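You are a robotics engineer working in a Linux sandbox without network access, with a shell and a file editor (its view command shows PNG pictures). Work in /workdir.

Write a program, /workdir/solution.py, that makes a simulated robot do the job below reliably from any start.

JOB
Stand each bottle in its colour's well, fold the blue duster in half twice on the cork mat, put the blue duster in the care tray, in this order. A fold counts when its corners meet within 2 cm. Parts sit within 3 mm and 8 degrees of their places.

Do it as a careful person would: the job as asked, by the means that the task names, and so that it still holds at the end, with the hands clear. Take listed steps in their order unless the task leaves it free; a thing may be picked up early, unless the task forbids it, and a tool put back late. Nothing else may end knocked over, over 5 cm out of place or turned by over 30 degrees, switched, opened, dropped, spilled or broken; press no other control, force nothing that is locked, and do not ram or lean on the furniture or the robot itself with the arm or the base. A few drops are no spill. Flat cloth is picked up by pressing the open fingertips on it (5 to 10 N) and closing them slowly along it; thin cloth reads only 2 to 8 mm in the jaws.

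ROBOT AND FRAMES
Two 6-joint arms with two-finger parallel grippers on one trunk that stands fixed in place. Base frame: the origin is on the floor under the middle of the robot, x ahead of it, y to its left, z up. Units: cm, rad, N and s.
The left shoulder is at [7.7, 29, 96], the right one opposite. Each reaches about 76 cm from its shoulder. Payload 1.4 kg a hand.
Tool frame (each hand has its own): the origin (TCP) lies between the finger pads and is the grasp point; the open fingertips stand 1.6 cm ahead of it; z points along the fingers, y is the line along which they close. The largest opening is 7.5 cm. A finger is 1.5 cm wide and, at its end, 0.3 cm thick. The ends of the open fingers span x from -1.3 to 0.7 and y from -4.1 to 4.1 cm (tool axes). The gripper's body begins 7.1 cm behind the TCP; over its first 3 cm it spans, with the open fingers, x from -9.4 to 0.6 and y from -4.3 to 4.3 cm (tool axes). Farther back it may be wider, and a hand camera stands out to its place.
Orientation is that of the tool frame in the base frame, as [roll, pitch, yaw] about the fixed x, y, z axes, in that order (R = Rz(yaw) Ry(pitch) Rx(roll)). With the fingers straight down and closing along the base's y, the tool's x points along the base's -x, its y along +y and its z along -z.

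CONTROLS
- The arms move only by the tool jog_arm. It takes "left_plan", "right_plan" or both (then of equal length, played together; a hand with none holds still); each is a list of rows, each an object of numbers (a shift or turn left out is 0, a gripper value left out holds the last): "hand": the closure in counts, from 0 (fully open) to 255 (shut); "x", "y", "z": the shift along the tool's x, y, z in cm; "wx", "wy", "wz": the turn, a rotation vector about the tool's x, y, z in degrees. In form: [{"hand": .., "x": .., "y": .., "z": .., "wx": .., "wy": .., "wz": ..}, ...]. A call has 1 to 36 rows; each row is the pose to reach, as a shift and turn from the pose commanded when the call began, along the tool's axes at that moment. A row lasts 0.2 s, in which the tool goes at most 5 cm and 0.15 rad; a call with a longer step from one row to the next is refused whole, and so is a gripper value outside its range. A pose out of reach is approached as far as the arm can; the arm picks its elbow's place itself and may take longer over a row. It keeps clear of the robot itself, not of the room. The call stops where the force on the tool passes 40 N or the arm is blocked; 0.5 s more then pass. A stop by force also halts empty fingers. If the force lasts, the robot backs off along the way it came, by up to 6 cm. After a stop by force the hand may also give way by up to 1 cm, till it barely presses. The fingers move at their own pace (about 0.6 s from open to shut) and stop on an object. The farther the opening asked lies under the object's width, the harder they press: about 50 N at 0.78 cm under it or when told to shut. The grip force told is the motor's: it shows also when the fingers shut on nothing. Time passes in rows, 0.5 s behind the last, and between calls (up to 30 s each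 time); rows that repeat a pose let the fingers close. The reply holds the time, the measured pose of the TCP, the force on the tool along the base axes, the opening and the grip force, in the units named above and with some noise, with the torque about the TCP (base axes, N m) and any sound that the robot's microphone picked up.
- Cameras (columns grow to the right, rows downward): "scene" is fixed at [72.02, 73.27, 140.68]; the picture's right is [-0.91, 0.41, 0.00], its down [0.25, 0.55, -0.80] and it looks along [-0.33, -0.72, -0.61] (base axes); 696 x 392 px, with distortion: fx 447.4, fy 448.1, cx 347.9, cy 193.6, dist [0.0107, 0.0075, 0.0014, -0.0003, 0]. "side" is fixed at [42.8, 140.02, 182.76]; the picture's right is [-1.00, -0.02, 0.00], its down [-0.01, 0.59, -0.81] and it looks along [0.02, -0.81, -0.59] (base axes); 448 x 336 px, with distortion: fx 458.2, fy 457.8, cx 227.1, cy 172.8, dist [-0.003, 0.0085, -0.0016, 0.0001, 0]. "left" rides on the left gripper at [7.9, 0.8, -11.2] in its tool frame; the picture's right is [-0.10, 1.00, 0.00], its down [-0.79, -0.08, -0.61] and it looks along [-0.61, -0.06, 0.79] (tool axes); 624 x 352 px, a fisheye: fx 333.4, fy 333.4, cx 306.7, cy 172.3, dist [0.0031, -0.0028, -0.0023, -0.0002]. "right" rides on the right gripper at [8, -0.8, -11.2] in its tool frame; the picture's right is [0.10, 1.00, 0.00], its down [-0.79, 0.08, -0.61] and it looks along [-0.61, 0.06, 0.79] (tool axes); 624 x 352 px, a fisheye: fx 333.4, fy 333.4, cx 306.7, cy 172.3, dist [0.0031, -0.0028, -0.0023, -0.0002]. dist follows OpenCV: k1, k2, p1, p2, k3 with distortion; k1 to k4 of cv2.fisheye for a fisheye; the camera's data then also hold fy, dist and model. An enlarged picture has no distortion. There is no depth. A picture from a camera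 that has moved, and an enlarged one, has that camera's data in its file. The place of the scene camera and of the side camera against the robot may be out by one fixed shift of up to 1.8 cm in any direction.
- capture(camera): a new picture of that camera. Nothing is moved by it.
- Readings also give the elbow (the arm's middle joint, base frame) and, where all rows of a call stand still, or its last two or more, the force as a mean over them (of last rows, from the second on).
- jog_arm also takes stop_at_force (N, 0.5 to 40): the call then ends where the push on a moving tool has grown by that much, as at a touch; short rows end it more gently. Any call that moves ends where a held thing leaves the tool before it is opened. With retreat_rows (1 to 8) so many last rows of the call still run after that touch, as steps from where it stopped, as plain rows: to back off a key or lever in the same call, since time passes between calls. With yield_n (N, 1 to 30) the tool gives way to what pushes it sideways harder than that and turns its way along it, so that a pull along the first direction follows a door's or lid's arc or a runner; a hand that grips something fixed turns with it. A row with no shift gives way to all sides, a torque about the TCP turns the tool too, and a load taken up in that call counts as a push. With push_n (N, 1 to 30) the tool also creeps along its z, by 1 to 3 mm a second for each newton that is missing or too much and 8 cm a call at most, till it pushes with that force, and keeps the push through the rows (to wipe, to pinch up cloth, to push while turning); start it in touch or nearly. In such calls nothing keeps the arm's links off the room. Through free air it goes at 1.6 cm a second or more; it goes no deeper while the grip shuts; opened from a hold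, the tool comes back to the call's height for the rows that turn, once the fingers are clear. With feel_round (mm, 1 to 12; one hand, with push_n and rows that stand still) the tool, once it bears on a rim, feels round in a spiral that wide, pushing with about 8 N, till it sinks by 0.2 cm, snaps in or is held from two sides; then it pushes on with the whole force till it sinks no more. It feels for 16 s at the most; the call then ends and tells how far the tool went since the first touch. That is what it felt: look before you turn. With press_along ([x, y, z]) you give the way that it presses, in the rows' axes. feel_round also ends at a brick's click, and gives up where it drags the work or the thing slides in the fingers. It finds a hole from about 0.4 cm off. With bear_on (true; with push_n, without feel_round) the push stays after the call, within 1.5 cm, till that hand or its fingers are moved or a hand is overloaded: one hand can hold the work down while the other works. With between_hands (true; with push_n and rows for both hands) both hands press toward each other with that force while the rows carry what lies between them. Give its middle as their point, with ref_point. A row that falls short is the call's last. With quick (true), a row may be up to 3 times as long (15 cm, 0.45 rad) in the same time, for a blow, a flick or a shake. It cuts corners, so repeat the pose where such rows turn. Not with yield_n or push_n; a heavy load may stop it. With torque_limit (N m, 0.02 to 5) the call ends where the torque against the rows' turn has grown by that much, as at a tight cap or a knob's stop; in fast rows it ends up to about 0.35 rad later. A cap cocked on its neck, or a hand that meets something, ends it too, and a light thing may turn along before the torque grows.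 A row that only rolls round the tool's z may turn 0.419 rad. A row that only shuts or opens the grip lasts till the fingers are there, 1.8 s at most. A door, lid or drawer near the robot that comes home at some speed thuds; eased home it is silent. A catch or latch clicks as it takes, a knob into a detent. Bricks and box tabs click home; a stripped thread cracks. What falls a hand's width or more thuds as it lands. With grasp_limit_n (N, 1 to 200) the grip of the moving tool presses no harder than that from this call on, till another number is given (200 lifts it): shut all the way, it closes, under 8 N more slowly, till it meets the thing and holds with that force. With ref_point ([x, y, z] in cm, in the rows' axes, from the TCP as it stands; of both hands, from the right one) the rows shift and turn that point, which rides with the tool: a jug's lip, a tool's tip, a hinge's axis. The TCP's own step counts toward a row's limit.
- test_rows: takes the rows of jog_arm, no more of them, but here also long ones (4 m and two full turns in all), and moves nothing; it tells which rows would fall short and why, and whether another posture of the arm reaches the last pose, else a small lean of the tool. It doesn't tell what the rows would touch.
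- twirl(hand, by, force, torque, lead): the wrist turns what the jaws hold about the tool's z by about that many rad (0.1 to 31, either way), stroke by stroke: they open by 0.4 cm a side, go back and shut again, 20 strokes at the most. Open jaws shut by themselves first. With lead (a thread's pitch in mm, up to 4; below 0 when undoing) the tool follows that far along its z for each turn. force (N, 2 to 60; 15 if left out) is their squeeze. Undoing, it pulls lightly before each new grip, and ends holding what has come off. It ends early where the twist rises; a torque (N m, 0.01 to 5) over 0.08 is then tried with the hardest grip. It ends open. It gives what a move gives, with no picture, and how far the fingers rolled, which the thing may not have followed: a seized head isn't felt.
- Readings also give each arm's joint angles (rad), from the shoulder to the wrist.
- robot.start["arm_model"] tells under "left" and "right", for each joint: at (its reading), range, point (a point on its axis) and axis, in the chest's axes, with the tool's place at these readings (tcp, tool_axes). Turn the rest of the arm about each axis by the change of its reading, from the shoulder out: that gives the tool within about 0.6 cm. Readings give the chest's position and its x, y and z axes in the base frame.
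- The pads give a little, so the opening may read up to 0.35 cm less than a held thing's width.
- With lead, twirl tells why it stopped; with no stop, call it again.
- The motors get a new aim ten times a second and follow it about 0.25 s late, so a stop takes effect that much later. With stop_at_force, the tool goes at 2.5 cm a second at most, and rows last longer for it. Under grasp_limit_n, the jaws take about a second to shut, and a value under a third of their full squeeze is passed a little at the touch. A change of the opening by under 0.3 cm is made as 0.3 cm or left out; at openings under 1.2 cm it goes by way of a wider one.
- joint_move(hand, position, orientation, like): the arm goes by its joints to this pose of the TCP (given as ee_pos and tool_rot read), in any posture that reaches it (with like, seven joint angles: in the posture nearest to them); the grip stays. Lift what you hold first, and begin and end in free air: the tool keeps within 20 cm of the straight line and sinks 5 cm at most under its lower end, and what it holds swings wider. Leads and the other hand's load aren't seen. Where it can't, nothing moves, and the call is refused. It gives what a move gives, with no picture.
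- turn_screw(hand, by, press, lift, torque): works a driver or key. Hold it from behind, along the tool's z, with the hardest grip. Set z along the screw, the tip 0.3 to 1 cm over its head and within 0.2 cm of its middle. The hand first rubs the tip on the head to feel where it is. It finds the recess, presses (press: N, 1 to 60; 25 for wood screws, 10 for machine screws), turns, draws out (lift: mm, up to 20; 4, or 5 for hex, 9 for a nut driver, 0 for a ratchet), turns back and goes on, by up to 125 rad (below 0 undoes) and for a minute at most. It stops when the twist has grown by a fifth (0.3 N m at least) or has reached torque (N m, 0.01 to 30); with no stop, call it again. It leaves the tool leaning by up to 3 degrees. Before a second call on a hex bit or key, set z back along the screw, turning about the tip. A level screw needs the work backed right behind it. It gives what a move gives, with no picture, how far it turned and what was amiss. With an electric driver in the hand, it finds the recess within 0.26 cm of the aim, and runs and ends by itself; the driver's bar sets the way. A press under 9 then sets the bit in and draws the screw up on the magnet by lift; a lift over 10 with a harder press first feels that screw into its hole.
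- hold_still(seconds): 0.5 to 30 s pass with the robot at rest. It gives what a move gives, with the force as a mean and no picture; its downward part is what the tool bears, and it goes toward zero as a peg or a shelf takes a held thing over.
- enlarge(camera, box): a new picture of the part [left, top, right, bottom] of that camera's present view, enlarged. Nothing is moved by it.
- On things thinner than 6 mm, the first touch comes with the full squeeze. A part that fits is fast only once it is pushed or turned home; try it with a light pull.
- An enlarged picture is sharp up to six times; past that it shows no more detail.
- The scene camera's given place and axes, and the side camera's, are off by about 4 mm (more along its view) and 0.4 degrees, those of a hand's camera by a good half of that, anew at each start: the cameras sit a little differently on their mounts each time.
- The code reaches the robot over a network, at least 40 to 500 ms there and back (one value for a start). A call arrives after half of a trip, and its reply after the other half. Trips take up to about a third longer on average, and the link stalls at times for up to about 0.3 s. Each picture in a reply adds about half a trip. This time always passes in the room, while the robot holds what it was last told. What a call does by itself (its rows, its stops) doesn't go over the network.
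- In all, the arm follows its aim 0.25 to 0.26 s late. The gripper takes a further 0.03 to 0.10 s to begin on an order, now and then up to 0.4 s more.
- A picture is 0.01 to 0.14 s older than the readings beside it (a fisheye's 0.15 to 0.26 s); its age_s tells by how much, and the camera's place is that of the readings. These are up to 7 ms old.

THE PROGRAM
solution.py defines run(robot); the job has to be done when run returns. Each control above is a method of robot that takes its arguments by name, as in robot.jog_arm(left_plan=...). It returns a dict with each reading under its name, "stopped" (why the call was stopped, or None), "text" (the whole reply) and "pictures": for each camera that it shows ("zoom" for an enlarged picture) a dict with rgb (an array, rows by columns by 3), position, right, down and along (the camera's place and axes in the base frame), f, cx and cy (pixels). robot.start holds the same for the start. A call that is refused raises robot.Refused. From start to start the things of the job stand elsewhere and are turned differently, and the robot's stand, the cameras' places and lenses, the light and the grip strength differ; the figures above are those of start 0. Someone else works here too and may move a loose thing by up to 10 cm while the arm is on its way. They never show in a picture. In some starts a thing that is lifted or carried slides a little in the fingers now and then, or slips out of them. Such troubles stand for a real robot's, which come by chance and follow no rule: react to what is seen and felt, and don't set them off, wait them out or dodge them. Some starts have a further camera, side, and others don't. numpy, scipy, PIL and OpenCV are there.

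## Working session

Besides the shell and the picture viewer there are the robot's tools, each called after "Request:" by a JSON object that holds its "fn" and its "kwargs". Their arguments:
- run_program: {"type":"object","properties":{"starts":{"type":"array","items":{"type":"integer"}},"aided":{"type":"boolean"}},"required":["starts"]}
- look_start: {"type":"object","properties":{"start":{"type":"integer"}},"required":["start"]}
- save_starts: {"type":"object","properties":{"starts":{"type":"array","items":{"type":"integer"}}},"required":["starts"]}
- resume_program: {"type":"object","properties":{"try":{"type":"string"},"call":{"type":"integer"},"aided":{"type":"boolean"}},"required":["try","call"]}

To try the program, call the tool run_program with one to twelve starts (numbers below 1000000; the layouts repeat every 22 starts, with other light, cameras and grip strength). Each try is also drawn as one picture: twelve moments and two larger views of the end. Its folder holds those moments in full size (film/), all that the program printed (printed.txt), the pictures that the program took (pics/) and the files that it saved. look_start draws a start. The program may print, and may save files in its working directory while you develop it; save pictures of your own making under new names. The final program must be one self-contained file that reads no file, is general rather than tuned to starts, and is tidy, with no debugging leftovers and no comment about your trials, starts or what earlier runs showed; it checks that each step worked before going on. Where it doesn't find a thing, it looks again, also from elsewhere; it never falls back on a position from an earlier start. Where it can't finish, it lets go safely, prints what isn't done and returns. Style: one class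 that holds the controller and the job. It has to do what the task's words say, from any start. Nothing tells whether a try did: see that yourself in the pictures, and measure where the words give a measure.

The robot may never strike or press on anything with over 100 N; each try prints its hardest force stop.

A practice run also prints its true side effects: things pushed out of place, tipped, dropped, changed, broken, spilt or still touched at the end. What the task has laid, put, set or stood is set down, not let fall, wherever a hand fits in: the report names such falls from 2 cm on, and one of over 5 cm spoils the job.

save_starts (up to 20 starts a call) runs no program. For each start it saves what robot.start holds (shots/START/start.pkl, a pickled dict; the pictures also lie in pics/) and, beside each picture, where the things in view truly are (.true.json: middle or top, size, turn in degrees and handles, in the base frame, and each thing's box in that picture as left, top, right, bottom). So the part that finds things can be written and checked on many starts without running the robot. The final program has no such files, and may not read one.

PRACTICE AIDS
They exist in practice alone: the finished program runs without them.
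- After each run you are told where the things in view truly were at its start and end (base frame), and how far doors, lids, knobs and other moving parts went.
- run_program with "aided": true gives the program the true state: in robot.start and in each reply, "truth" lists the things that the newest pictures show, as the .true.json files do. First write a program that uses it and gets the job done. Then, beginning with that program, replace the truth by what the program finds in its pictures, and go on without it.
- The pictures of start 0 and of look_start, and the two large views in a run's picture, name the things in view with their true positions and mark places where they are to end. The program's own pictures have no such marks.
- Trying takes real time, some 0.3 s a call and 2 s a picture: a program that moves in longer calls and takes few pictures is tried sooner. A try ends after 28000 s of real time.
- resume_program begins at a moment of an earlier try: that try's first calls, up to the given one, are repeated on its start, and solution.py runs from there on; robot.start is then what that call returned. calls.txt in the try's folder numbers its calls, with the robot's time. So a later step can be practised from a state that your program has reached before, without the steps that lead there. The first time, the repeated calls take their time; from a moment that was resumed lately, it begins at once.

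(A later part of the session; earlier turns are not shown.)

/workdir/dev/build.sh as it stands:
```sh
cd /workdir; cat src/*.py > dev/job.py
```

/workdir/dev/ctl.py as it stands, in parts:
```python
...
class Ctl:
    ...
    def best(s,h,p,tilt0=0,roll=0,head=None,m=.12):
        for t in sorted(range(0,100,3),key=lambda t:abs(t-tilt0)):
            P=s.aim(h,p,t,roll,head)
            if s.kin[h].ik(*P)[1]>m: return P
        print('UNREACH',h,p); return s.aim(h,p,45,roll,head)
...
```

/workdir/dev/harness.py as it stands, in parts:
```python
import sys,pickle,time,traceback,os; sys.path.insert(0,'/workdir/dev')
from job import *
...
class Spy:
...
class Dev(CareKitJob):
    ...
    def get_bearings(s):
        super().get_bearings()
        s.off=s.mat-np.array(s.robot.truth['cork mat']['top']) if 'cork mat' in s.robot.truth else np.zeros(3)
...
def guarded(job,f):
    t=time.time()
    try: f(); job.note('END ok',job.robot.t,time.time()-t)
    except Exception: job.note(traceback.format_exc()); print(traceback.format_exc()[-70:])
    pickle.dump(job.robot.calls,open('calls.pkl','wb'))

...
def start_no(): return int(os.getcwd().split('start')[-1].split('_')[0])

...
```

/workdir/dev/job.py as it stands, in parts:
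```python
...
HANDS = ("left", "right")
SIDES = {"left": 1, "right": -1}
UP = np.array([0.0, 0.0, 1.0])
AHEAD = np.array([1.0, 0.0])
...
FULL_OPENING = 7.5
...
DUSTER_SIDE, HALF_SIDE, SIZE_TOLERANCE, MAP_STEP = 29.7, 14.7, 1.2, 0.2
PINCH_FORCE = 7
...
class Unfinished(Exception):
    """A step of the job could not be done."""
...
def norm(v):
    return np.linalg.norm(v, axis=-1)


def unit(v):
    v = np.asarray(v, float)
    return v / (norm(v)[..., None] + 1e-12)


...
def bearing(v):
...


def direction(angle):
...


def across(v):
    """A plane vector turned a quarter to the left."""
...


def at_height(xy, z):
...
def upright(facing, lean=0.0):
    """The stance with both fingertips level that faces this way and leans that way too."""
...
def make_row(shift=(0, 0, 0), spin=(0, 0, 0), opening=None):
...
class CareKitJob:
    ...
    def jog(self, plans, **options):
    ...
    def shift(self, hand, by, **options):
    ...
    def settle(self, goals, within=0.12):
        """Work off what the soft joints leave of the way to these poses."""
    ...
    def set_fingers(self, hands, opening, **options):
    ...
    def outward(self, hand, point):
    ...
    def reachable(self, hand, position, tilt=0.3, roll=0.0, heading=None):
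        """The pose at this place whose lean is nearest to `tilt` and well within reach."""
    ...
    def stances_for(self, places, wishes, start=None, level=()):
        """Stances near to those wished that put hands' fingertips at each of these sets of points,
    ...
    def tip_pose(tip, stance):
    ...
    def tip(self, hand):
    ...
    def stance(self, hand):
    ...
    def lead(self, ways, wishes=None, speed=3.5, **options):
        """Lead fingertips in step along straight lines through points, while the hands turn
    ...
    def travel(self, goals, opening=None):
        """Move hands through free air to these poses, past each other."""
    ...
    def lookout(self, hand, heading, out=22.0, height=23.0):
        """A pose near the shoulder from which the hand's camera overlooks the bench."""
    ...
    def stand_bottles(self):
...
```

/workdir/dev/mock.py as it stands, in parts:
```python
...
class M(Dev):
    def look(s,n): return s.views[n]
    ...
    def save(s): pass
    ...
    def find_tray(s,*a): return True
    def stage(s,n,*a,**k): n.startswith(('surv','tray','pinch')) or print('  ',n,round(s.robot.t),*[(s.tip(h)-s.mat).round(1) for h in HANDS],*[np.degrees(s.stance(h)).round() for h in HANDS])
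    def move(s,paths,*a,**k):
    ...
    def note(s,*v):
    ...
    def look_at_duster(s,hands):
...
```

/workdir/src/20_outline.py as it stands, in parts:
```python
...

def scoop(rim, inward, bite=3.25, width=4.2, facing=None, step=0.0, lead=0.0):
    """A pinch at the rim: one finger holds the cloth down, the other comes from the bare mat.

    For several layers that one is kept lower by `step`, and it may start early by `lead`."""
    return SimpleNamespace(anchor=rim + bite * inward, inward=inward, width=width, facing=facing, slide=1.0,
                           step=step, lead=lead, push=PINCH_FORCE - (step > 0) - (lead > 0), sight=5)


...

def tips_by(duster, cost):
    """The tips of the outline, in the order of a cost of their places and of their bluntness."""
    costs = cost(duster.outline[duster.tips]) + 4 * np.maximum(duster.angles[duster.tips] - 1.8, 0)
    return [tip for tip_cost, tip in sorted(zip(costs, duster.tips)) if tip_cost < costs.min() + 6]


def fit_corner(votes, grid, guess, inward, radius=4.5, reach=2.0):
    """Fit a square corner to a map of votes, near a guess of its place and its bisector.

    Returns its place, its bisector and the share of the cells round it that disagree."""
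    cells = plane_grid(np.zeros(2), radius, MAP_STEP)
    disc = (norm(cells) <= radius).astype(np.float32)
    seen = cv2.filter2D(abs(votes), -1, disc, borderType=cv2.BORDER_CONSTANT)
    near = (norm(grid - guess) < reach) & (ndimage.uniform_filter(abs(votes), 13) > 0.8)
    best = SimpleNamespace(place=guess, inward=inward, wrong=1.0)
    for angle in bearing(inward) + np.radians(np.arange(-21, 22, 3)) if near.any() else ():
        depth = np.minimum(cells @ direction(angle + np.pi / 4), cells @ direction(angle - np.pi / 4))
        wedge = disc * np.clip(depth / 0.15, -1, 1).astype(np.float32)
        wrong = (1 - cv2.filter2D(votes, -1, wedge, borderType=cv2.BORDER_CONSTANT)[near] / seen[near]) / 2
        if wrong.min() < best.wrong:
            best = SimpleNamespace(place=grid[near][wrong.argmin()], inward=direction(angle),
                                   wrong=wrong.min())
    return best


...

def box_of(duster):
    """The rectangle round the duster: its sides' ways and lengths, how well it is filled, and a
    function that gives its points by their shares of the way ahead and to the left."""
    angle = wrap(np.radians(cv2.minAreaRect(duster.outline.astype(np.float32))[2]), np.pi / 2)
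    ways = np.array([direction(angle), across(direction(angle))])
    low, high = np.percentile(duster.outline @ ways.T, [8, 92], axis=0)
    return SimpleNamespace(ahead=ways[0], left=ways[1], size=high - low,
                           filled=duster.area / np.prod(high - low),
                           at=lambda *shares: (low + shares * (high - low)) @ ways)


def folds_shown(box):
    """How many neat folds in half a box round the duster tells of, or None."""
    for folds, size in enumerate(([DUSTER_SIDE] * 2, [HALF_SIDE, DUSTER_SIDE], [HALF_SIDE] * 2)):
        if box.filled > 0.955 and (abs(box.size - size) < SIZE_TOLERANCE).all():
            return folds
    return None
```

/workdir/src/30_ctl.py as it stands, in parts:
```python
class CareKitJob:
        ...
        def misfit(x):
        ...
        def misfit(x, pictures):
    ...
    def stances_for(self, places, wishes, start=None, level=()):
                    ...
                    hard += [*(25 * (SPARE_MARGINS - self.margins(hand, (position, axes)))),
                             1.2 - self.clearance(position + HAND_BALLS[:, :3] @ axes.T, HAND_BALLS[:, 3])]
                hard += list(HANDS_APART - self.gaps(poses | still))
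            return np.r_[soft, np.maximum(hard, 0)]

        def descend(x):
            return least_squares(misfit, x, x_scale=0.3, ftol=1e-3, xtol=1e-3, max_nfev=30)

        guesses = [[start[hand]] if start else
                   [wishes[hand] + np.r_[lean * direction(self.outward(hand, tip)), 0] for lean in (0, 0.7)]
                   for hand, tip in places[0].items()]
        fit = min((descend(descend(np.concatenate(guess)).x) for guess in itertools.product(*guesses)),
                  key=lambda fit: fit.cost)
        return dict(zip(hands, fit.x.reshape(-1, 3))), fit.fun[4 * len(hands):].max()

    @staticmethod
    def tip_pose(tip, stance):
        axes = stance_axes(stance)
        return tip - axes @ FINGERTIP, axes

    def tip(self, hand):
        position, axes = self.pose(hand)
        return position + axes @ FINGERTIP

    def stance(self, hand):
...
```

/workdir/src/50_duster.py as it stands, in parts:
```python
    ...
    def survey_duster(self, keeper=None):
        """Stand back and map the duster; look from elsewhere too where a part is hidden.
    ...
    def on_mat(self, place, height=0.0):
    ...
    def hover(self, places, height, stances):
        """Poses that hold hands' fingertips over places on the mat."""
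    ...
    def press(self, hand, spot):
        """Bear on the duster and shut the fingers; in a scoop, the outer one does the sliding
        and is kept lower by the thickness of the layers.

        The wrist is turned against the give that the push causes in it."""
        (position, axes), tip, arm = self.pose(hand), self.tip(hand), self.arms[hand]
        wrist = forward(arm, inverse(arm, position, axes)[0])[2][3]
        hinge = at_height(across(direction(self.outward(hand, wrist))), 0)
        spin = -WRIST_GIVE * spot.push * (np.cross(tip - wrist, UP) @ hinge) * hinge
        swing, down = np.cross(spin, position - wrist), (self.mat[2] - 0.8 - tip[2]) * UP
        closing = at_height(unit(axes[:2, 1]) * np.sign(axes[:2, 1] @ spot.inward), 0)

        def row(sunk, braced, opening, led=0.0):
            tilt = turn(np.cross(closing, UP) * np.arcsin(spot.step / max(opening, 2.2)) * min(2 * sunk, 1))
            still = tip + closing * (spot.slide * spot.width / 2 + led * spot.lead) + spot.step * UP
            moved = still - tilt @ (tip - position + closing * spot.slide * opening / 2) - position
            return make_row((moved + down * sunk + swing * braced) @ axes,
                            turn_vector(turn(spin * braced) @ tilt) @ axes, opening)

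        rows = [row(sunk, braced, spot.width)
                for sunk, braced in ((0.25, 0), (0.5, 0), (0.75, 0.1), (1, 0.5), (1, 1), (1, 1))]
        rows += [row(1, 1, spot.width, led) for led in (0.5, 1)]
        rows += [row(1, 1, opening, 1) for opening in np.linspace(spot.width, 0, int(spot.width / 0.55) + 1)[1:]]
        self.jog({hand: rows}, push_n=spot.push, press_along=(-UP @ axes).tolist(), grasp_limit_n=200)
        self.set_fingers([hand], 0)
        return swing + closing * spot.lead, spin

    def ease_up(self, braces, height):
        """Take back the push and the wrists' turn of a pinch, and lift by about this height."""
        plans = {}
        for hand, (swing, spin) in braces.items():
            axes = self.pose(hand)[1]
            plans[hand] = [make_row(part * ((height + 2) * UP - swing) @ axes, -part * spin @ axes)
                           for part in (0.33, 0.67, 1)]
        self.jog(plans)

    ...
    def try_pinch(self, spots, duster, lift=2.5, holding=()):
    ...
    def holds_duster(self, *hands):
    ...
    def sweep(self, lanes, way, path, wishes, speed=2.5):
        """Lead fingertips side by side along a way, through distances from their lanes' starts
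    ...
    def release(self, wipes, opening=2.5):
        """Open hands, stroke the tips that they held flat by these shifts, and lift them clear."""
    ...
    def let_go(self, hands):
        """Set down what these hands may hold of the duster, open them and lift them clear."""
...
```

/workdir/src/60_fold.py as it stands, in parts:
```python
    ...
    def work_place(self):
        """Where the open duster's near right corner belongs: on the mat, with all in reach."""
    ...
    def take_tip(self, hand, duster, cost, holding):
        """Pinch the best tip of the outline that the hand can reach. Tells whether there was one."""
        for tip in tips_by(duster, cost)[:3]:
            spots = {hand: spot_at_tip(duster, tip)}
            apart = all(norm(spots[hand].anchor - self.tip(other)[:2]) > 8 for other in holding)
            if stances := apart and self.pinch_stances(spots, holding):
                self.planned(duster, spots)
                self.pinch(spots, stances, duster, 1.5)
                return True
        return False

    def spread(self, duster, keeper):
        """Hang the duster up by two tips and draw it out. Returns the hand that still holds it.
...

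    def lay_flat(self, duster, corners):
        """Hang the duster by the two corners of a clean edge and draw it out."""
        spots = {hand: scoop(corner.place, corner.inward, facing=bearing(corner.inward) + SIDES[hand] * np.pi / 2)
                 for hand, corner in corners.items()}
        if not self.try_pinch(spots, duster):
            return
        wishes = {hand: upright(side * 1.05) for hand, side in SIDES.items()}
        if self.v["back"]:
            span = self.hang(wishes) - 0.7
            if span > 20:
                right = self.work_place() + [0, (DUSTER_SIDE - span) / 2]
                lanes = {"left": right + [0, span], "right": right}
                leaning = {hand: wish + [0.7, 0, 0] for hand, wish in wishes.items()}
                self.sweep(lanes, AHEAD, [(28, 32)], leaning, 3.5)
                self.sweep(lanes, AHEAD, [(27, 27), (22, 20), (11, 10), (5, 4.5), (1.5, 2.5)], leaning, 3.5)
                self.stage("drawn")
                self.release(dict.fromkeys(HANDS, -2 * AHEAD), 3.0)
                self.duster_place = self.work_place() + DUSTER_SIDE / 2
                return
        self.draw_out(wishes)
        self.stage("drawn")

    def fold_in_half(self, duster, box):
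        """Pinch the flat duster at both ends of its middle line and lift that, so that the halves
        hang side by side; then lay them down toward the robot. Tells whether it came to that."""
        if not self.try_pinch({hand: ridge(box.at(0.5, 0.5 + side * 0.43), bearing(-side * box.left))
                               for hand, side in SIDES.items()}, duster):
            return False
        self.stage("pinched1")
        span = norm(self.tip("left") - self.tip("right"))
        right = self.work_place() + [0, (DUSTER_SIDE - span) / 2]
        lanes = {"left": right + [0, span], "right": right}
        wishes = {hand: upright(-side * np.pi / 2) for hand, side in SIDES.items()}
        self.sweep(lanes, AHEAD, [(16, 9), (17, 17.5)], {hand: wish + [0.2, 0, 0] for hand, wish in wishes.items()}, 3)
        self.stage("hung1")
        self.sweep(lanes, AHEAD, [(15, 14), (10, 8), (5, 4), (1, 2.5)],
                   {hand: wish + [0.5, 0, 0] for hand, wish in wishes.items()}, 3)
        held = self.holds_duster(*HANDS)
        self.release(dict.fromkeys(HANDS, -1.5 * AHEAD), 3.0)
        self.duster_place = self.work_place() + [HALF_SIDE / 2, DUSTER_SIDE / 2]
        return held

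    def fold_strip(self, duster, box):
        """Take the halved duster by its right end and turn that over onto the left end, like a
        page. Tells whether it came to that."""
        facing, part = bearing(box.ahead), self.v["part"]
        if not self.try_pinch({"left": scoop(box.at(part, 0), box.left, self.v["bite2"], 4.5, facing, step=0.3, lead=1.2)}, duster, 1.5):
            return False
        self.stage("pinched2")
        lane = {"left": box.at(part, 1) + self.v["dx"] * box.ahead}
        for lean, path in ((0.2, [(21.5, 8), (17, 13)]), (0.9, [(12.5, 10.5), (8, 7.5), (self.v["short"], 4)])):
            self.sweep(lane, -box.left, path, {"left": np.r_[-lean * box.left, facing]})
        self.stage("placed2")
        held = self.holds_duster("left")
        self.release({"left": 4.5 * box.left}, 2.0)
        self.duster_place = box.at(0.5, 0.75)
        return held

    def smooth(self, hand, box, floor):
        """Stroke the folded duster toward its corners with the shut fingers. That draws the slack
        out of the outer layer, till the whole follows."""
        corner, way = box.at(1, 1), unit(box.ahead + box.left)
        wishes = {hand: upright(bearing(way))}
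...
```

View /tmp/s.png

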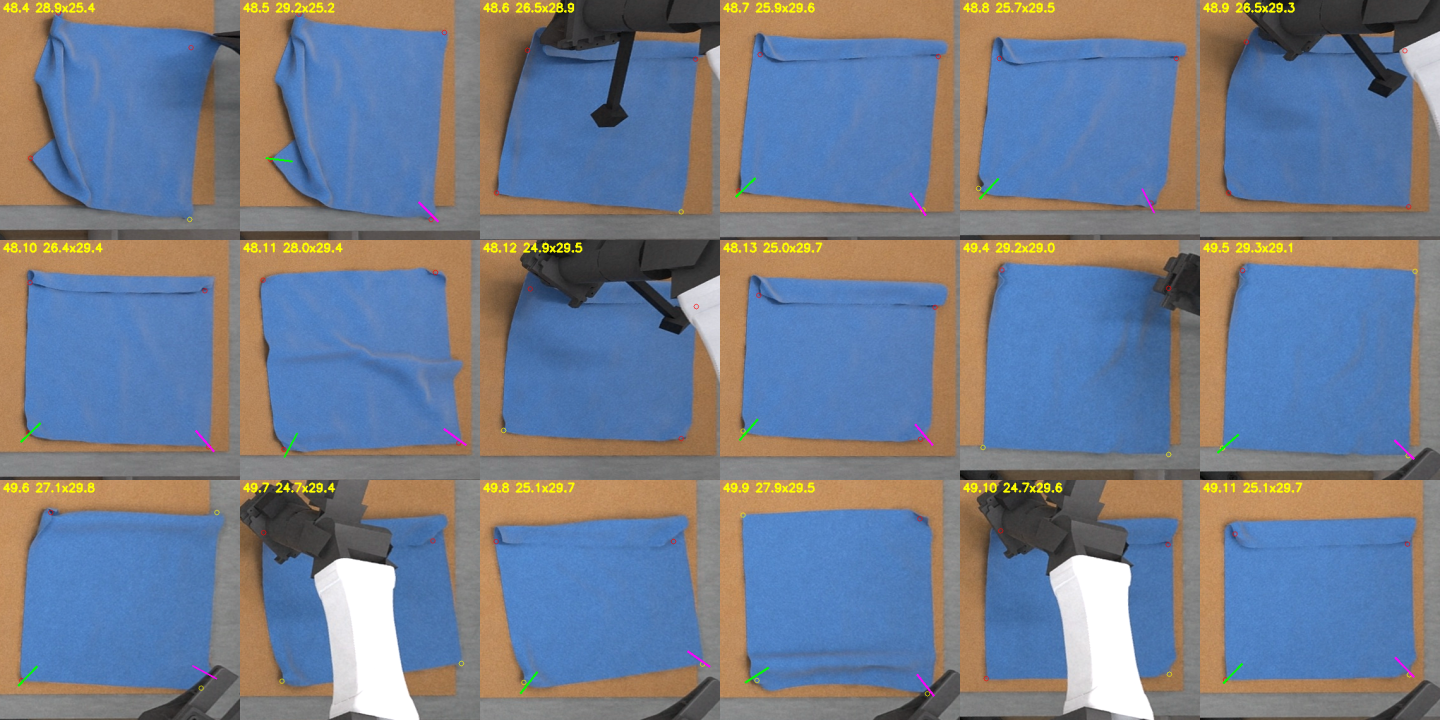

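```bash
cd /workdir; mkdir -p bak; cp -r src bak/src_082; python3 - <<'E'
import re
s=open('src/20_outline.py').read()
a=s.index('def scoop('); b=s.index('def tips_by(')
s=s[:a]+'''def scoop(rim, inward, bite=3.25, width=4.2, facing=None, step=0.0, end=0.0):
    """A pinch at the rim: one finger holds the cloth down, the other comes from the bare mat.

    For several layers that one is kept lower by `step`. With an `end` wider than `width` it
    strokes outward instead."""
    return SimpleNamespace(anchor=rim + bite * inward, inward=inward, width=width, end=end, facing=facing,
                           slide=1.0, step=step, push=PINCH_FORCE - (step > 0), sight=5)


def ridge(place, along, width=4.5, facing=None, sight=17):
    """A pinch inside the outline: both fingers slide, and push up a ridge between them."""
    return SimpleNamespace(anchor=place, inward=across(along), width=width, end=0.0, facing=facing,
                           slide=0.0, step=0.0, push=PINCH_FORCE, sight=sight)


def spot_at_tip(duster, tip, deep):
    """A pinch along the middle of a tip of the outline."""
    point = duster.outline[tip]
    inward = unit(duster.grid[duster.mask & (norm(duster.grid - point) < 5)].mean(0) - point)
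    return ridge(point + deep * inward, inward, sight=6) if deep else scoop(point, inward, 3.0)


'''+s[b:]
a=s.index('def fit_corner('); b=s.index('def box_of(')
s=s[:a]+s[b:]
a=s.index('def folds_shown(')
s=s[:a]+'''def folds_shown(box):
    """How many neat folds in half a box round the duster tells of, or None. An open duster may
    have a narrow band turned over along its far edge."""
    if box.filled > 0.94 and abs(box.size[1] - DUSTER_SIDE) < SIZE_TOLERANCE and 24 < box.size[0] < 31:
        return 0
    for folds, size in ((1, [HALF_SIDE, DUSTER_SIDE]), (2, [HALF_SIDE] * 2)):
        if box.filled > 0.955 and (abs(box.size - size) < SIZE_TOLERANCE).all():
            return folds
    return None
'''
open('src/20_outline.py','w').write(s)

s=open('src/50_duster.py').read()
s=s.replace("def row(sunk, braced, opening, led=0.0):","def row(sunk, braced, opening):")
s=s.replace("closing * (spot.slide * spot.width / 2 + led * spot.lead) + spot.step * UP","closing * spot.slide * spot.width / 2 + max(spot.step, 0) * UP")
a=s.index("        rows = [row(sunk"); b=s.index("    def ease_up")
s=s[:a]+'''        rows = [row(sunk, braced, spot.width)
                for sunk, braced in ((0.25, 0), (0.5, 0), (0.75, 0.1), (1, 0.5), *[(1, 1)] * 4)]
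        rows += [row(1, 1, opening)
                 for opening in np.linspace(spot.width, spot.end, int(abs(spot.width - spot.end) / 0.55) + 1)[1:]]
        self.jog({hand: rows}, push_n=spot.push, press_along=(-UP @ axes).tolist(), grasp_limit_n=200)
        if not spot.end:
            self.set_fingers([hand], 0)
        return swing, spin

'''+s[b:]
open('src/50_duster.py','w').write(s)

s=open('src/60_fold.py').read()
s=s.replace("spot_at_tip(duster, tip)}","spot_at_tip(duster, tip, self.v['deep'])}")
a=s.index("    def lay_flat(")
s=s[:a]+'''    def fold_in_half(self, duster, box):
        """Pinch the open duster at both ends of its middle line and lift that, so that the halves
        hang side by side; then lay them down toward the robot. Tells whether it came to that."""
        middle = 0.5 if box.size[0] > DUSTER_SIDE - 0.9 else (HALF_SIDE - 0.1) / box.size[0]
        if not self.try_pinch({hand: ridge(box.at(middle, 0.5 + side * 0.43), box.left, facing=bearing(-side * box.left))
                               for hand, side in SIDES.items()}, duster):
            return False
        self.stage("pinched1")
        span = norm(self.tip("left") - self.tip("right"))
        right = self.work_place() + [0, (DUSTER_SIDE - span) / 2]
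        lanes = {"left": right + [0, span], "right": right}
        wishes = {hand: upright(-side * np.pi / 2) for hand, side in SIDES.items()}
        self.sweep(lanes, AHEAD, [(16, 9), (17, 17.5)], {hand: wish + [0.2, 0, 0] for hand, wish in wishes.items()}, 3)
        self.stage("hung1")
        self.sweep(lanes, AHEAD, [(15.5, 14), (11, 8), (6, 4), (2.5, 2.5)],
                   {hand: wish + [0.5, 0, 0] for hand, wish in wishes.items()}, 3)
        held = self.holds_duster(*HANDS)
        self.release(dict.fromkeys(HANDS, -1.5 * AHEAD), 3.0)
        self.duster_place = self.work_place() + [HALF_SIDE / 2, DUSTER_SIDE / 2]
        return held

    def iron_corners(self, duster, box):
        """Stroke the halved duster's loose corners flat: one finger holds, the other goes outward."""
        for hand, side in SIDES.items():
            inward = -unit(box.ahead + side * box.left)
            self.try_pinch({hand: scoop(box.at(1, side > 0), inward, 5.6, 1.3, step=self.v["istep"], end=7.0)}, duster, 3.0)
            self.stage("ironed")
            self.travel({hand: self.lookout(hand, 0.1)}, FULL_OPENING)

    def fold_strip(self, duster, box):
        """Fold the halved duster in the same way, with one hand. Tells whether it came to that.

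        Only at the first crease does a pinch take both layers. The ridge that it leaves is pinched
        again, farther and farther along, till the hand has it near its middle."""
        hand, facing, start = "left", bearing(box.ahead), box.at(0, 0.5)
        if not self.try_pinch({hand: ridge(start + self.v["inset"] * box.ahead, box.ahead, 7.0, facing)}, duster, 1.5):
            return False
        stances = {hand: self.stance(hand)}
        start = start + box.left * ((self.tip(hand)[:2] - start) @ box.left)
        for distance, height in self.v["walk"]:
            self.set_fingers([hand], 5.0)
            place = {hand: start + distance * box.ahead}
            stances = self.stances_for([{hand: self.on_mat(place[hand], height)}], {hand: upright(facing)}, stances, place)[0]
            self.move({hand: [self.tip_pose(self.tip(hand) + 1.5 * UP, stances[hand]),
                              *(self.hover(place, level, stances)[hand] for level in (4, height + 1))]}, 2.0)
            self.settle(self.hover(place, height, stances), 0.2)
            self.jog({hand: [make_row(opening=opening) for opening in (4, 3, 2, 1, 0)]})
            self.set_fingers([hand], 0)
            self.note("PINCH walk", self.opening(hand))
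            self.shift(hand, 1.5 * UP)
        self.stage("pinched2")
        lane = {hand: self.work_place() + [distance + 1.5, 8]}
        self.lead({hand: [self.tip(hand) + 6 * UP]}, {hand: upright(facing)}, 3)
        self.sweep(lane, across(AHEAD), [(10, 17), (15, 17.5)], {hand: upright(0)}, 3)
        self.stage("hung2")
        self.sweep(lane, across(AHEAD), [(13.5, 14), (8.5, 8), (3.5, 4), (0, 2.8)], {hand: np.array([0, self.v["lean2"], 0])}, 3)
        held = self.holds_duster(hand)
        self.release({hand: -1.5 * across(AHEAD)}, 3.0)
        self.duster_place = self.work_place() + [HALF_SIDE / 2 + 1.5, 12]
        return held

    def stow(self, duster, box):
        """Take the folded duster by its last crease and draw it over the rim into the tray.

        Tells whether it came to that."""
        rim = box.at(self.v["part3"], 0)
        if self.v["ridge3"]:
            spot = ridge(rim + self.v["ridge3"] * box.left, box.left, facing=bearing(box.left), sight=9)
        else:
            spot = scoop(rim, box.left, self.v["bite3"], 3.6, bearing(box.ahead), step=0.3)
        if not self.try_pinch({"right": spot}, duster, 1.5):
            return False
        self.stage("pinched3")
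        self.sweep({"right": self.tip("right")[:2]}, -box.left, [(3, 3), (9, 6)], {"right": self.stance("right")})
        self.find_tray([self.look(name) for name in self.fixed])
        ahead = direction(self.tray.yaw)
        way = -across(ahead)
        self.sweep({"right": self.tray.bed + (self.v["part3"] - 0.5) * HALF_SIDE * ahead}, way,
                   [(-12, 6), (-7.5, 5), (-4, 3.5), (self.v["end3"], 2.4)],
                   {"right": np.r_[-0.5 * way, self.tray.yaw + spot.facing - bearing(box.ahead)]})
        held = self.holds_duster("right")
        self.duster_place = self.tray.bed
        self.stage("in3")
        self.release({"right": self.v["wipe3"] * way}, 3.0)
        return held

    def look_into_tray(self):
        self.travel({"right": self.reachable("right", at_height(self.tray.bed - [8, 0], self.bench + 22), 0.0)}, FULL_OPENING)
        return self.look_at_duster(["right"])

    def fold_and_stow_duster(self):
        folds, keeper, ironed = 0, None, False
        for _ in range(self.rounds):
            if self.state["t"] > self.v["until"]:
                break
            if not keeper:
                self.let_go(HANDS)
            duster = self.survey_duster(keeper)
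            box = box_of(duster)
            shown = folds_shown(box)
            self.note("BOX", folds, keeper, shown, box.at(0, 0) - self.mat[:2], np.degrees(bearing(box.ahead)), box.size, box.filled)
            self.stage("survey%d" % folds, at=duster.middle, size=32)
            if keeper and duster.area > 0.7 * DUSTER_SIDE ** 2:
                keeper = None
            elif folds == shown == 2:
                self.save()
                if self.stow(duster, box):
                    box = box_of(self.look_into_tray())
                    self.note("BOX tray", box.at(0.5, 0.5) - self.tray.bed, np.degrees(bearing(box.ahead)), box.size, box.filled)
                    self.stage("tray", at=self.tray.bed, size=26)
                    return
            elif folds and shown == 1 and self.v["iron"] and not ironed:
                self.save()
                self.iron_corners(duster, box)
                ironed = True
            elif folds and shown == 1:
                self.save()
                folds = 1 + self.fold_strip(duster, box)
            elif shown == 0 and not keeper:
                self.save()
                folds, ironed = int(self.fold_in_half(duster, box)), False
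            else:
                folds, keeper = 0, self.spread(duster, keeper)
        raise Unfinished("the duster could not be folded and put in the tray")
'''
open('src/60_fold.py','w').write(s)
E
cat > dev/b.py <<'E'
import sys; sys.path.insert(0,'/workdir/dev')
from harness import *
BASE=dict(deep=0,iron=0,istep=-.1,inset=.4,walk=[(5,1.2),(9.5,1.5)],lean2=.3,part3=.55,bite3=1.5,ridge3=0,end3=6.,wipe3=1.5,until=480)
ORDER=[66,67,68,69,70,71,72,73,74,76,81,87]
def variant(st):
    v=dict(BASE); i=ORDER.index(st)
    v.update([dict(iron=1),dict(deep=3.3),dict(deep=4.5)][i%3])
    v.update([{},dict(walk=[(4,1.1),(7.3,1.6),(10,2.)])][i//3%2])
    v.update([{},dict(ridge3=.5)][i%2])
    return v
def run(robot):
    j=Dev(Spy(robot)); st=start_no(); j.rounds=14; j.v=variant(st); j.note('VARIANT',{k:x for k,x in j.v.items() if x!=BASE[k]})
    def f():
        j.get_bearings()
        try: j.stand_bottles()
        except Unfinished as e: j.note('BOTTLES',str(e)); return
        j.fold_and_stow_duster()
    guarded(j,f)
E
sed -i "s/out.append(' '.join(re.findall(r'(?:back|flips|part|dx|bite2|crimp): \[\\\\d.\]+',l)))/out.append(l[8:])/" dev/dg.py; grep -n VARIANT dev/dg.py; sh dev/build.sh; cat dev/mock.py
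```

```text
8:        elif l.startswith('VARIANT'): out.append(l[8:])
"""Dry run of the duster steps on an ideal robot, with synthetic maps."""
from harness import *
import glob
class Fake:
    def __init__(s,st): s.st=dict(st); s.f=open('/tmp/mock.log','w'); s.n=0; s.truth={}; s.t=0; s.calls=[]
    def jog_arm(s,**k):
        s.n+=1; rows=0
        for h in HANDS:
            if h+'_plan' in k:
                P=k[h+'_plan']; rows=len(P); r=P[-1]; R=Rotation.from_euler('xyz',s.st[h+'_tool_rot']).as_matrix()
                d=np.array([r['x'],r['y'],r['z']])
                if 'stop_at_force' in k: d=d*0.11
                s.st[h+'_ee_pos']=(np.array(s.st[h+'_ee_pos'])+R@d).tolist()
                s.st[h+'_tool_rot']=Rotation.from_matrix(R@turn(np.radians([r['wx'],r['wy'],r['wz']]))).as_euler('xyz').tolist()
                if 'hand' in r: s.st[h+'_gripper_width']=max(.2,7.5*(1-r['hand']/255))
        s.t+=.2*rows+.7; s.st=dict(s.st,stopped=None,text=''); return s.st
class M(Dev):
    def look(s,n): return s.views[n]
    def look_closer(s,n,p): return s.views[n]
    def shift_seen(s,*a): return np.zeros(2)
    def save(s): pass
    def planned(s,*a): pass
    def find_tray(s,*a): return True
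    def stage(s,n,*a,**k): n.startswith(('surv','tray','pinch')) or print('  ',n,round(s.robot.t),*[(s.tip(h)-s.mat).round(1) for h in HANDS],*[np.degrees(s.stance(h)).round() for h in HANDS])
    def move(s,paths,*a,**k):
        w=min(s.margin(h,p) for h in paths for p in paths[h]); n=len(next(iter(paths.values())))
        g=min(s.gaps({h:paths[h][i] for h in paths}).min() for i in range(n))
        if w<0.04 or g<2: print('     tight: margin %.2f gap %.1f'%(w,g),[f.name for f in traceback.extract_stack()[-5:-1]])
        return super().move(paths,*a,**k)
    def note(s,*v):
        if v[0] in('stances','EXP stroke tip'): print('      ',*[fmt(x) for x in v])
    def look_at_duster(s,hands):
        g=plane_grid(s.duster_place,34,.2); w=s.work_place(); P=s.script.pop(0)
        if len(P)==2: c,size=P; P=np.array(c)+(SQUARE+.5)*size
        mask=cv2.fillPoly(np.zeros(g.shape[:2],np.uint8),[((np.array(P)+w-g[0,0])/.2).round().astype(np.int32)],1)>0
        return make_map(g,mask,mask&False,[])
def dry(v,ck='018_start4',mat=None):
    j=restore(M,sorted(glob.glob(f'/workdir/runs/{ck}/ck*'),key=lambda f:int(f.split('ck')[-1][:-4]))[0]); j.robot=Fake(j.state); j.v=v; j.rounds=9
    if mat is not None:
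        d=np.array(mat)-j.mat[:2]; j.mat[:2]+=d; j.tray.bed+=d; j.tray.middle+=d; j.duster_place=j.mat[:2].copy()
        for b in j.bottles.values(): b[:2]+=d
    tb=j.tray.bed-j.work_place()
    j.script=[((1,0),(24,29.4)),((0,0),(29.4,29.4)),((0,0),(14.6,29.4)),((0,14.7),(14.7,14.7)),((2,16.7),(14.7,14.7)),(tb-9.5,(14.7,14.7)),(tb-7.5,(14.7,14.7))]
    t=time.time(); j.fold_and_stow_duster(); print('sim',round(j.robot.t),'cpu %.1f'%(time.time()-t))
if __name__=='__main__':
    from b import BASE
    for m in eval(sys.argv[1]): print('MAT',m); dry(dict(BASE,back=1,crimp=1),'053_start11',m)
```

```bash
cd /workdir/dev; python3 - <<'E'
s=open('mock.py').read()
a=s.index("    j.script=["); b=s.index("    t=time.time()")
s=s[:a]+"    j.script=[((1,0),(20,26.4)),((1,0),(25,29.4)),((0,0),(29.4,29.4)),*[((1.5,0),(14.6,29.4))]*(1+v['iron']),((1.5,4),(14.7,14.7)),(tb-7.5,(14.7,14.7))]\n"+s[b:]
s=s.replace("dict(BASE,back=1,crimp=1)","dict(BASE,until=1e9,**eval(sys.argv[2]))")
open('mock.py','w').write(s)
E
python3 mock.py "[(58,22.5),(43,22.5),(58,7.5)]" "dict(iron=1,deep=3.3,ridge3=.5)" 2>&1 | cut -c1-170
```

```text
MAT (58, 22.5)
       stances {right: [ 4.  4. 45.]} 0.00 45.00
       stances {right: [ 5.  7. 46.], left: [ -2.   2. -45.]} 0.01 -45.23
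       stances {left: [  0.   0. -90.], right: [ 2. 32. 86.]} 0.01 -90.00 90.00
   hung1 75 [-2.6  7.7 17.5] [ -2.6 -17.5  17.5] [ 11.  -0. -90.] [29. 14. 93.]
       stances {left: [  0.  -0. -45.]} 0.00 -45.00
   ironed 95 [-5.   8.1  4.3] [-30.3 -50.3  21.1] [  1.   0. -45.] [0. 0. 6.]
       stances {right: [16. 16. 45.]} 0.00 45.00
   ironed 110 [-30.3   9.7  21.1] [ -5.  -18.1   4.3] [0. 0. 6.] [16. 15. 45.]
       stances {left: [0. 0. 0.]} 0.00 0.00
     tight: margin -0.11 gap 36.4 ['fold_and_stow_duster', 'fold_strip', 'sweep', 'lead']
   hung2 146 [-8.6  3.2 17.5] [-30.3 -50.3  21.1] [-0.  0.  0.] [0. 0. 6.]
       stances {right: [ 1. 22. 89.]} 0.01 90.00
   in3 174 [-28.5  -1.2  27.4] [ -7.7 -49.5   2.4] [ 10.  -4. -20.] [-1. 29. 92.]
sim 180 cpu 3.5
MAT (43, 22.5)
       stances {right: [ 0.  0. 45.]} 0.00 45.00
       stances {right: [ 2.  5. 47.], left: [ -4.   4. -45.]} 0.01 -45.25
       stances {left: [  0.   0. -90.], right: [ 0. 19. 89.]} 0.01 -90.00 90.00
   hung1 73 [ 8.   7.7 17.5] [  8.  -17.5  17.5] [ 11.  -0. -90.] [24. 11. 92.]
       stances {left: [  0.  -0. -45.]} 0.00 -45.00
   ironed 93 [5.7 8.1 4.3] [-15.3 -50.3  21.1] [  1.   0. -45.] [0. 0. 6.]
       stances {right: [10. 10. 45.]} 0.00 45.00
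   ironed 108 [-15.3   9.7  21.1] [  5.6 -18.1   4.3] [0. 0. 6.] [11. 10. 45.]
       stances {left: [0. 0. 0.]} 0.00 0.00
   hung2 145 [ 2.   3.2 17.5] [-15.3 -50.3  21.1] [-0.  0. -0.] [0. 0. 6.]
       stances {right: [-0. 12. 90.]} 0.00 90.00
   in3 172 [-17.6  -0.5  27.4] [ -7.7 -49.5   2.4] [ 10.  -4. -22.] [-1. 29. 92.]
sim 179 cpu 3.5
MAT (58, 7.5)
       stances {right: [ 0.  0. 45.]} 0.00 45.00
       stances {right: [ 3.  5. 47.], left: [ -4.   4. -45.]} 0.01 -45.23
       stances {left: [  0.   0. -90.], right: [ 0.  3. 90.]} 0.00 -90.00 90.00
   hung1 71 [-2.6  7.7 17.5] [ -2.6 -17.5  17.5] [ 13.  -1. -90.] [16.  2. 91.]
       stances {left: [  0.  -0. -45.]} 0.00 -45.00
   ironed 92 [-5.   8.1  4.2] [-30.3 -35.3  21.1] [  1.   0. -45.] [0. 0. 6.]
       stances {right: [ 3.  3. 45.]} 0.00 45.00
   ironed 106 [-30.3  24.7  21.1] [ -5.  -18.1   4.3] [0. 0. 6.] [ 3.  2. 45.]
       stances {left: [0. 0. 0.]} 0.00 0.00
     tight: margin -0.34 gap 21.3 ['<module>', 'dry', 'fold_and_stow_duster', 'fold_strip']
     tight: margin -0.30 gap 23.8 ['dry', 'fold_and_stow_duster', 'fold_strip', 'settle']
     tight: margin -0.32 gap 23.8 ['dry', 'fold_and_stow_duster', 'fold_strip', 'shift']
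     tight: margin -0.46 gap 23.2 ['dry', 'fold_and_stow_duster', 'fold_strip', 'lead']
     tight: margin -0.57 gap 23.5 ['fold_and_stow_duster', 'fold_strip', 'sweep', 'lead']
   hung2 144 [-8.6  3.2 17.5] [-30.3 -35.3  21.1] [ 0. -0.  0.] [0. 0. 6.]
     tight: margin -0.27 gap 15.0 ['fold_and_stow_duster', 'fold_strip', 'sweep', 'lead']
       stances {right: [ 0.  0. 90.]} 0.00 90.00
   in3 171 [-26.    4.4  27.4] [ -7.7 -49.5   2.4] [  8.  -6. -35.] [-1. 27. 89.]
sim 179 cpu 4.1
```

```bash
cd /workdir; python3 - <<'E'
s=open('src/30_ctl.py').read()
a=s.index("        def descend(x):"); b=s.index("        guesses = [[start")
s=s[:a]+'''        def descend(x):
            fit = least_squares(lambda change: misfit(x + change), 0 * x, x_scale=0.3, ftol=1e-3, max_nfev=30)
            return fit.cost, x + fit.x, fit.fun

'''+s[b:]
a=s.index("        fit = min((descend("); b=s.index("    @staticmethod\n    def tip_pose")
s=s[:a]+'''        _, best, misfits = min((descend(np.concatenate(guess)) for guess in itertools.product(*guesses)),
                               key=lambda fit: fit[0])
        return dict(zip(hands, best.reshape(-1, 3))), misfits[4 * len(hands):].max()

'''+s[b:]
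open('src/30_ctl.py','w').write(s)
E
sh dev/build.sh; cd dev; python3 mock.py "[(58,22.5),(43,12.5),(58,7.5),(48,7.5)]" "dict(iron=1,deep=3.3,ridge3=0)" 2>&1 | cut -c1-170 | grep -v ironed
```

```text
MAT (58, 22.5)
       stances {right: [ 4.  4. 45.]} 0.00 45.00
       stances {right: [ 5.  7. 46.], left: [ -2.   2. -45.]} 0.01 -45.23
       stances {left: [  0.   0. -90.], right: [ 2. 32. 86.]} 0.01 -90.00 90.00
   hung1 73 [-2.6  7.7 17.5] [ -2.6 -17.5  17.5] [ 11.  -0. -90.] [29. 14. 93.]
       stances {left: [  0.  -0. -45.]} 0.00 -45.00
       stances {right: [16. 16. 45.]} 0.00 45.00
       stances {left: [0. 0. 0.]} 0.00 0.00
   hung2 145 [-8.6  3.2 17.5] [-30.3 -50.3  21.1] [ 3. -0.  0.] [0. 0. 6.]
       stances {right: [23.  1.  1.]} 0.01 0.00
   in3 172 [-28.5  -1.2  27.4] [ -7.7 -49.5   2.4] [ 10.  -4. -20.] [-1. 29.  2.]
sim 177 cpu 3.6
MAT (43, 12.5)
       stances {right: [ 0.  0. 45.]} 0.00 45.00
       stances {right: [ 3.  5. 47.], left: [ -4.   4. -45.]} 0.01 -45.25
       stances {left: [  0.  -0. -90.], right: [ 0.  0. 90.]} 0.00 -90.00 90.00
   hung1 72 [ 8.   7.7 17.5] [  8.  -17.5  17.5] [ 10.  -0. -90.] [15.  2. 82.]
       stances {left: [  0.  -0. -45.]} 0.00 -45.00
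       stances {right: [ 1.  1. 45.]} 0.00 45.00
       stances {left: [0. 0. 0.]} 0.00 0.00
   hung2 144 [ 2.   3.2 17.5] [-15.3 -40.3  21.1] [ 0. -0.  0.] [0. 0. 6.]
       stances {right: [0. 0. 0.]} 0.00 0.00
   in3 170 [-15.7   2.9  27.4] [ -7.7 -49.5   2.4] [  9.  -6. -34.] [-1. 29.  2.]
sim 175 cpu 3.8
MAT (58, 7.5)
       stances {right: [ 0.  0. 45.]} 0.00 45.00
       stances {right: [ 3.  5. 47.], left: [ -4.   4. -45.]} 0.00 -45.23
       stances {left: [  0.   0. -90.], right: [ 0.  3. 90.]} 0.00 -90.00 90.00
   hung1 71 [-2.6  7.7 17.5] [ -2.6 -17.5  17.5] [ 15.  -0. -80.] [16.  3. 84.]
       stances {left: [  0.  -0. -45.]} 0.00 -45.00
       stances {right: [ 3.  3. 45.]} 0.00 45.00
       stances {left: [0. 0. 0.]} 0.00 0.00
   hung2 144 [-8.6  3.2 17.5] [-30.3 -35.3  21.1] [ 9. -4.  1.] [0. 0. 6.]
       stances {right: [0. 0. 0.]} 0.00 0.00
   in3 170 [-26.    4.4  27.4] [ -7.7 -49.5   2.4] [  8.  -6. -35.] [ 5. 26.  3.]
sim 175 cpu 4.1
MAT (48, 7.5)
       stances {right: [ 0.  0. 45.]} 0.00 45.00
       stances {right: [ 5.  6. 47.], left: [ -3.   3. -45.]} 0.01 -45.23
       stances {left: [  0.  -0. -90.], right: [ 0.  0. 90.]} 0.00 -90.00 90.00
   hung1 72 [ 3.   7.7 17.5] [  3.  -17.5  17.5] [ 11.  -0. -90.] [11. -0. 90.]
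       stances {left: [  0.  -0. -45.]} 0.00 -45.00
       stances {right: [ 0.  0. 45.]} 0.00 45.00
       stances {left: [0. 0. 0.]} 0.00 0.00
   hung2 143 [-3.   3.2 17.5] [-20.3 -35.3  21.1] [ 3. -1.  0.] [0. 0. 6.]
       stances {right: [0. 0. 0.]} 0.00 0.00
   in3 169 [-19.8   4.4  27.4] [ -7.7 -49.5   2.4] [  8.  -6. -39.] [-1. 29.  2.]
sim 174 cpu 3.2
```

```bash
cd /workdir; cp dev/b.py solution.py
```

```text
(no output)
```

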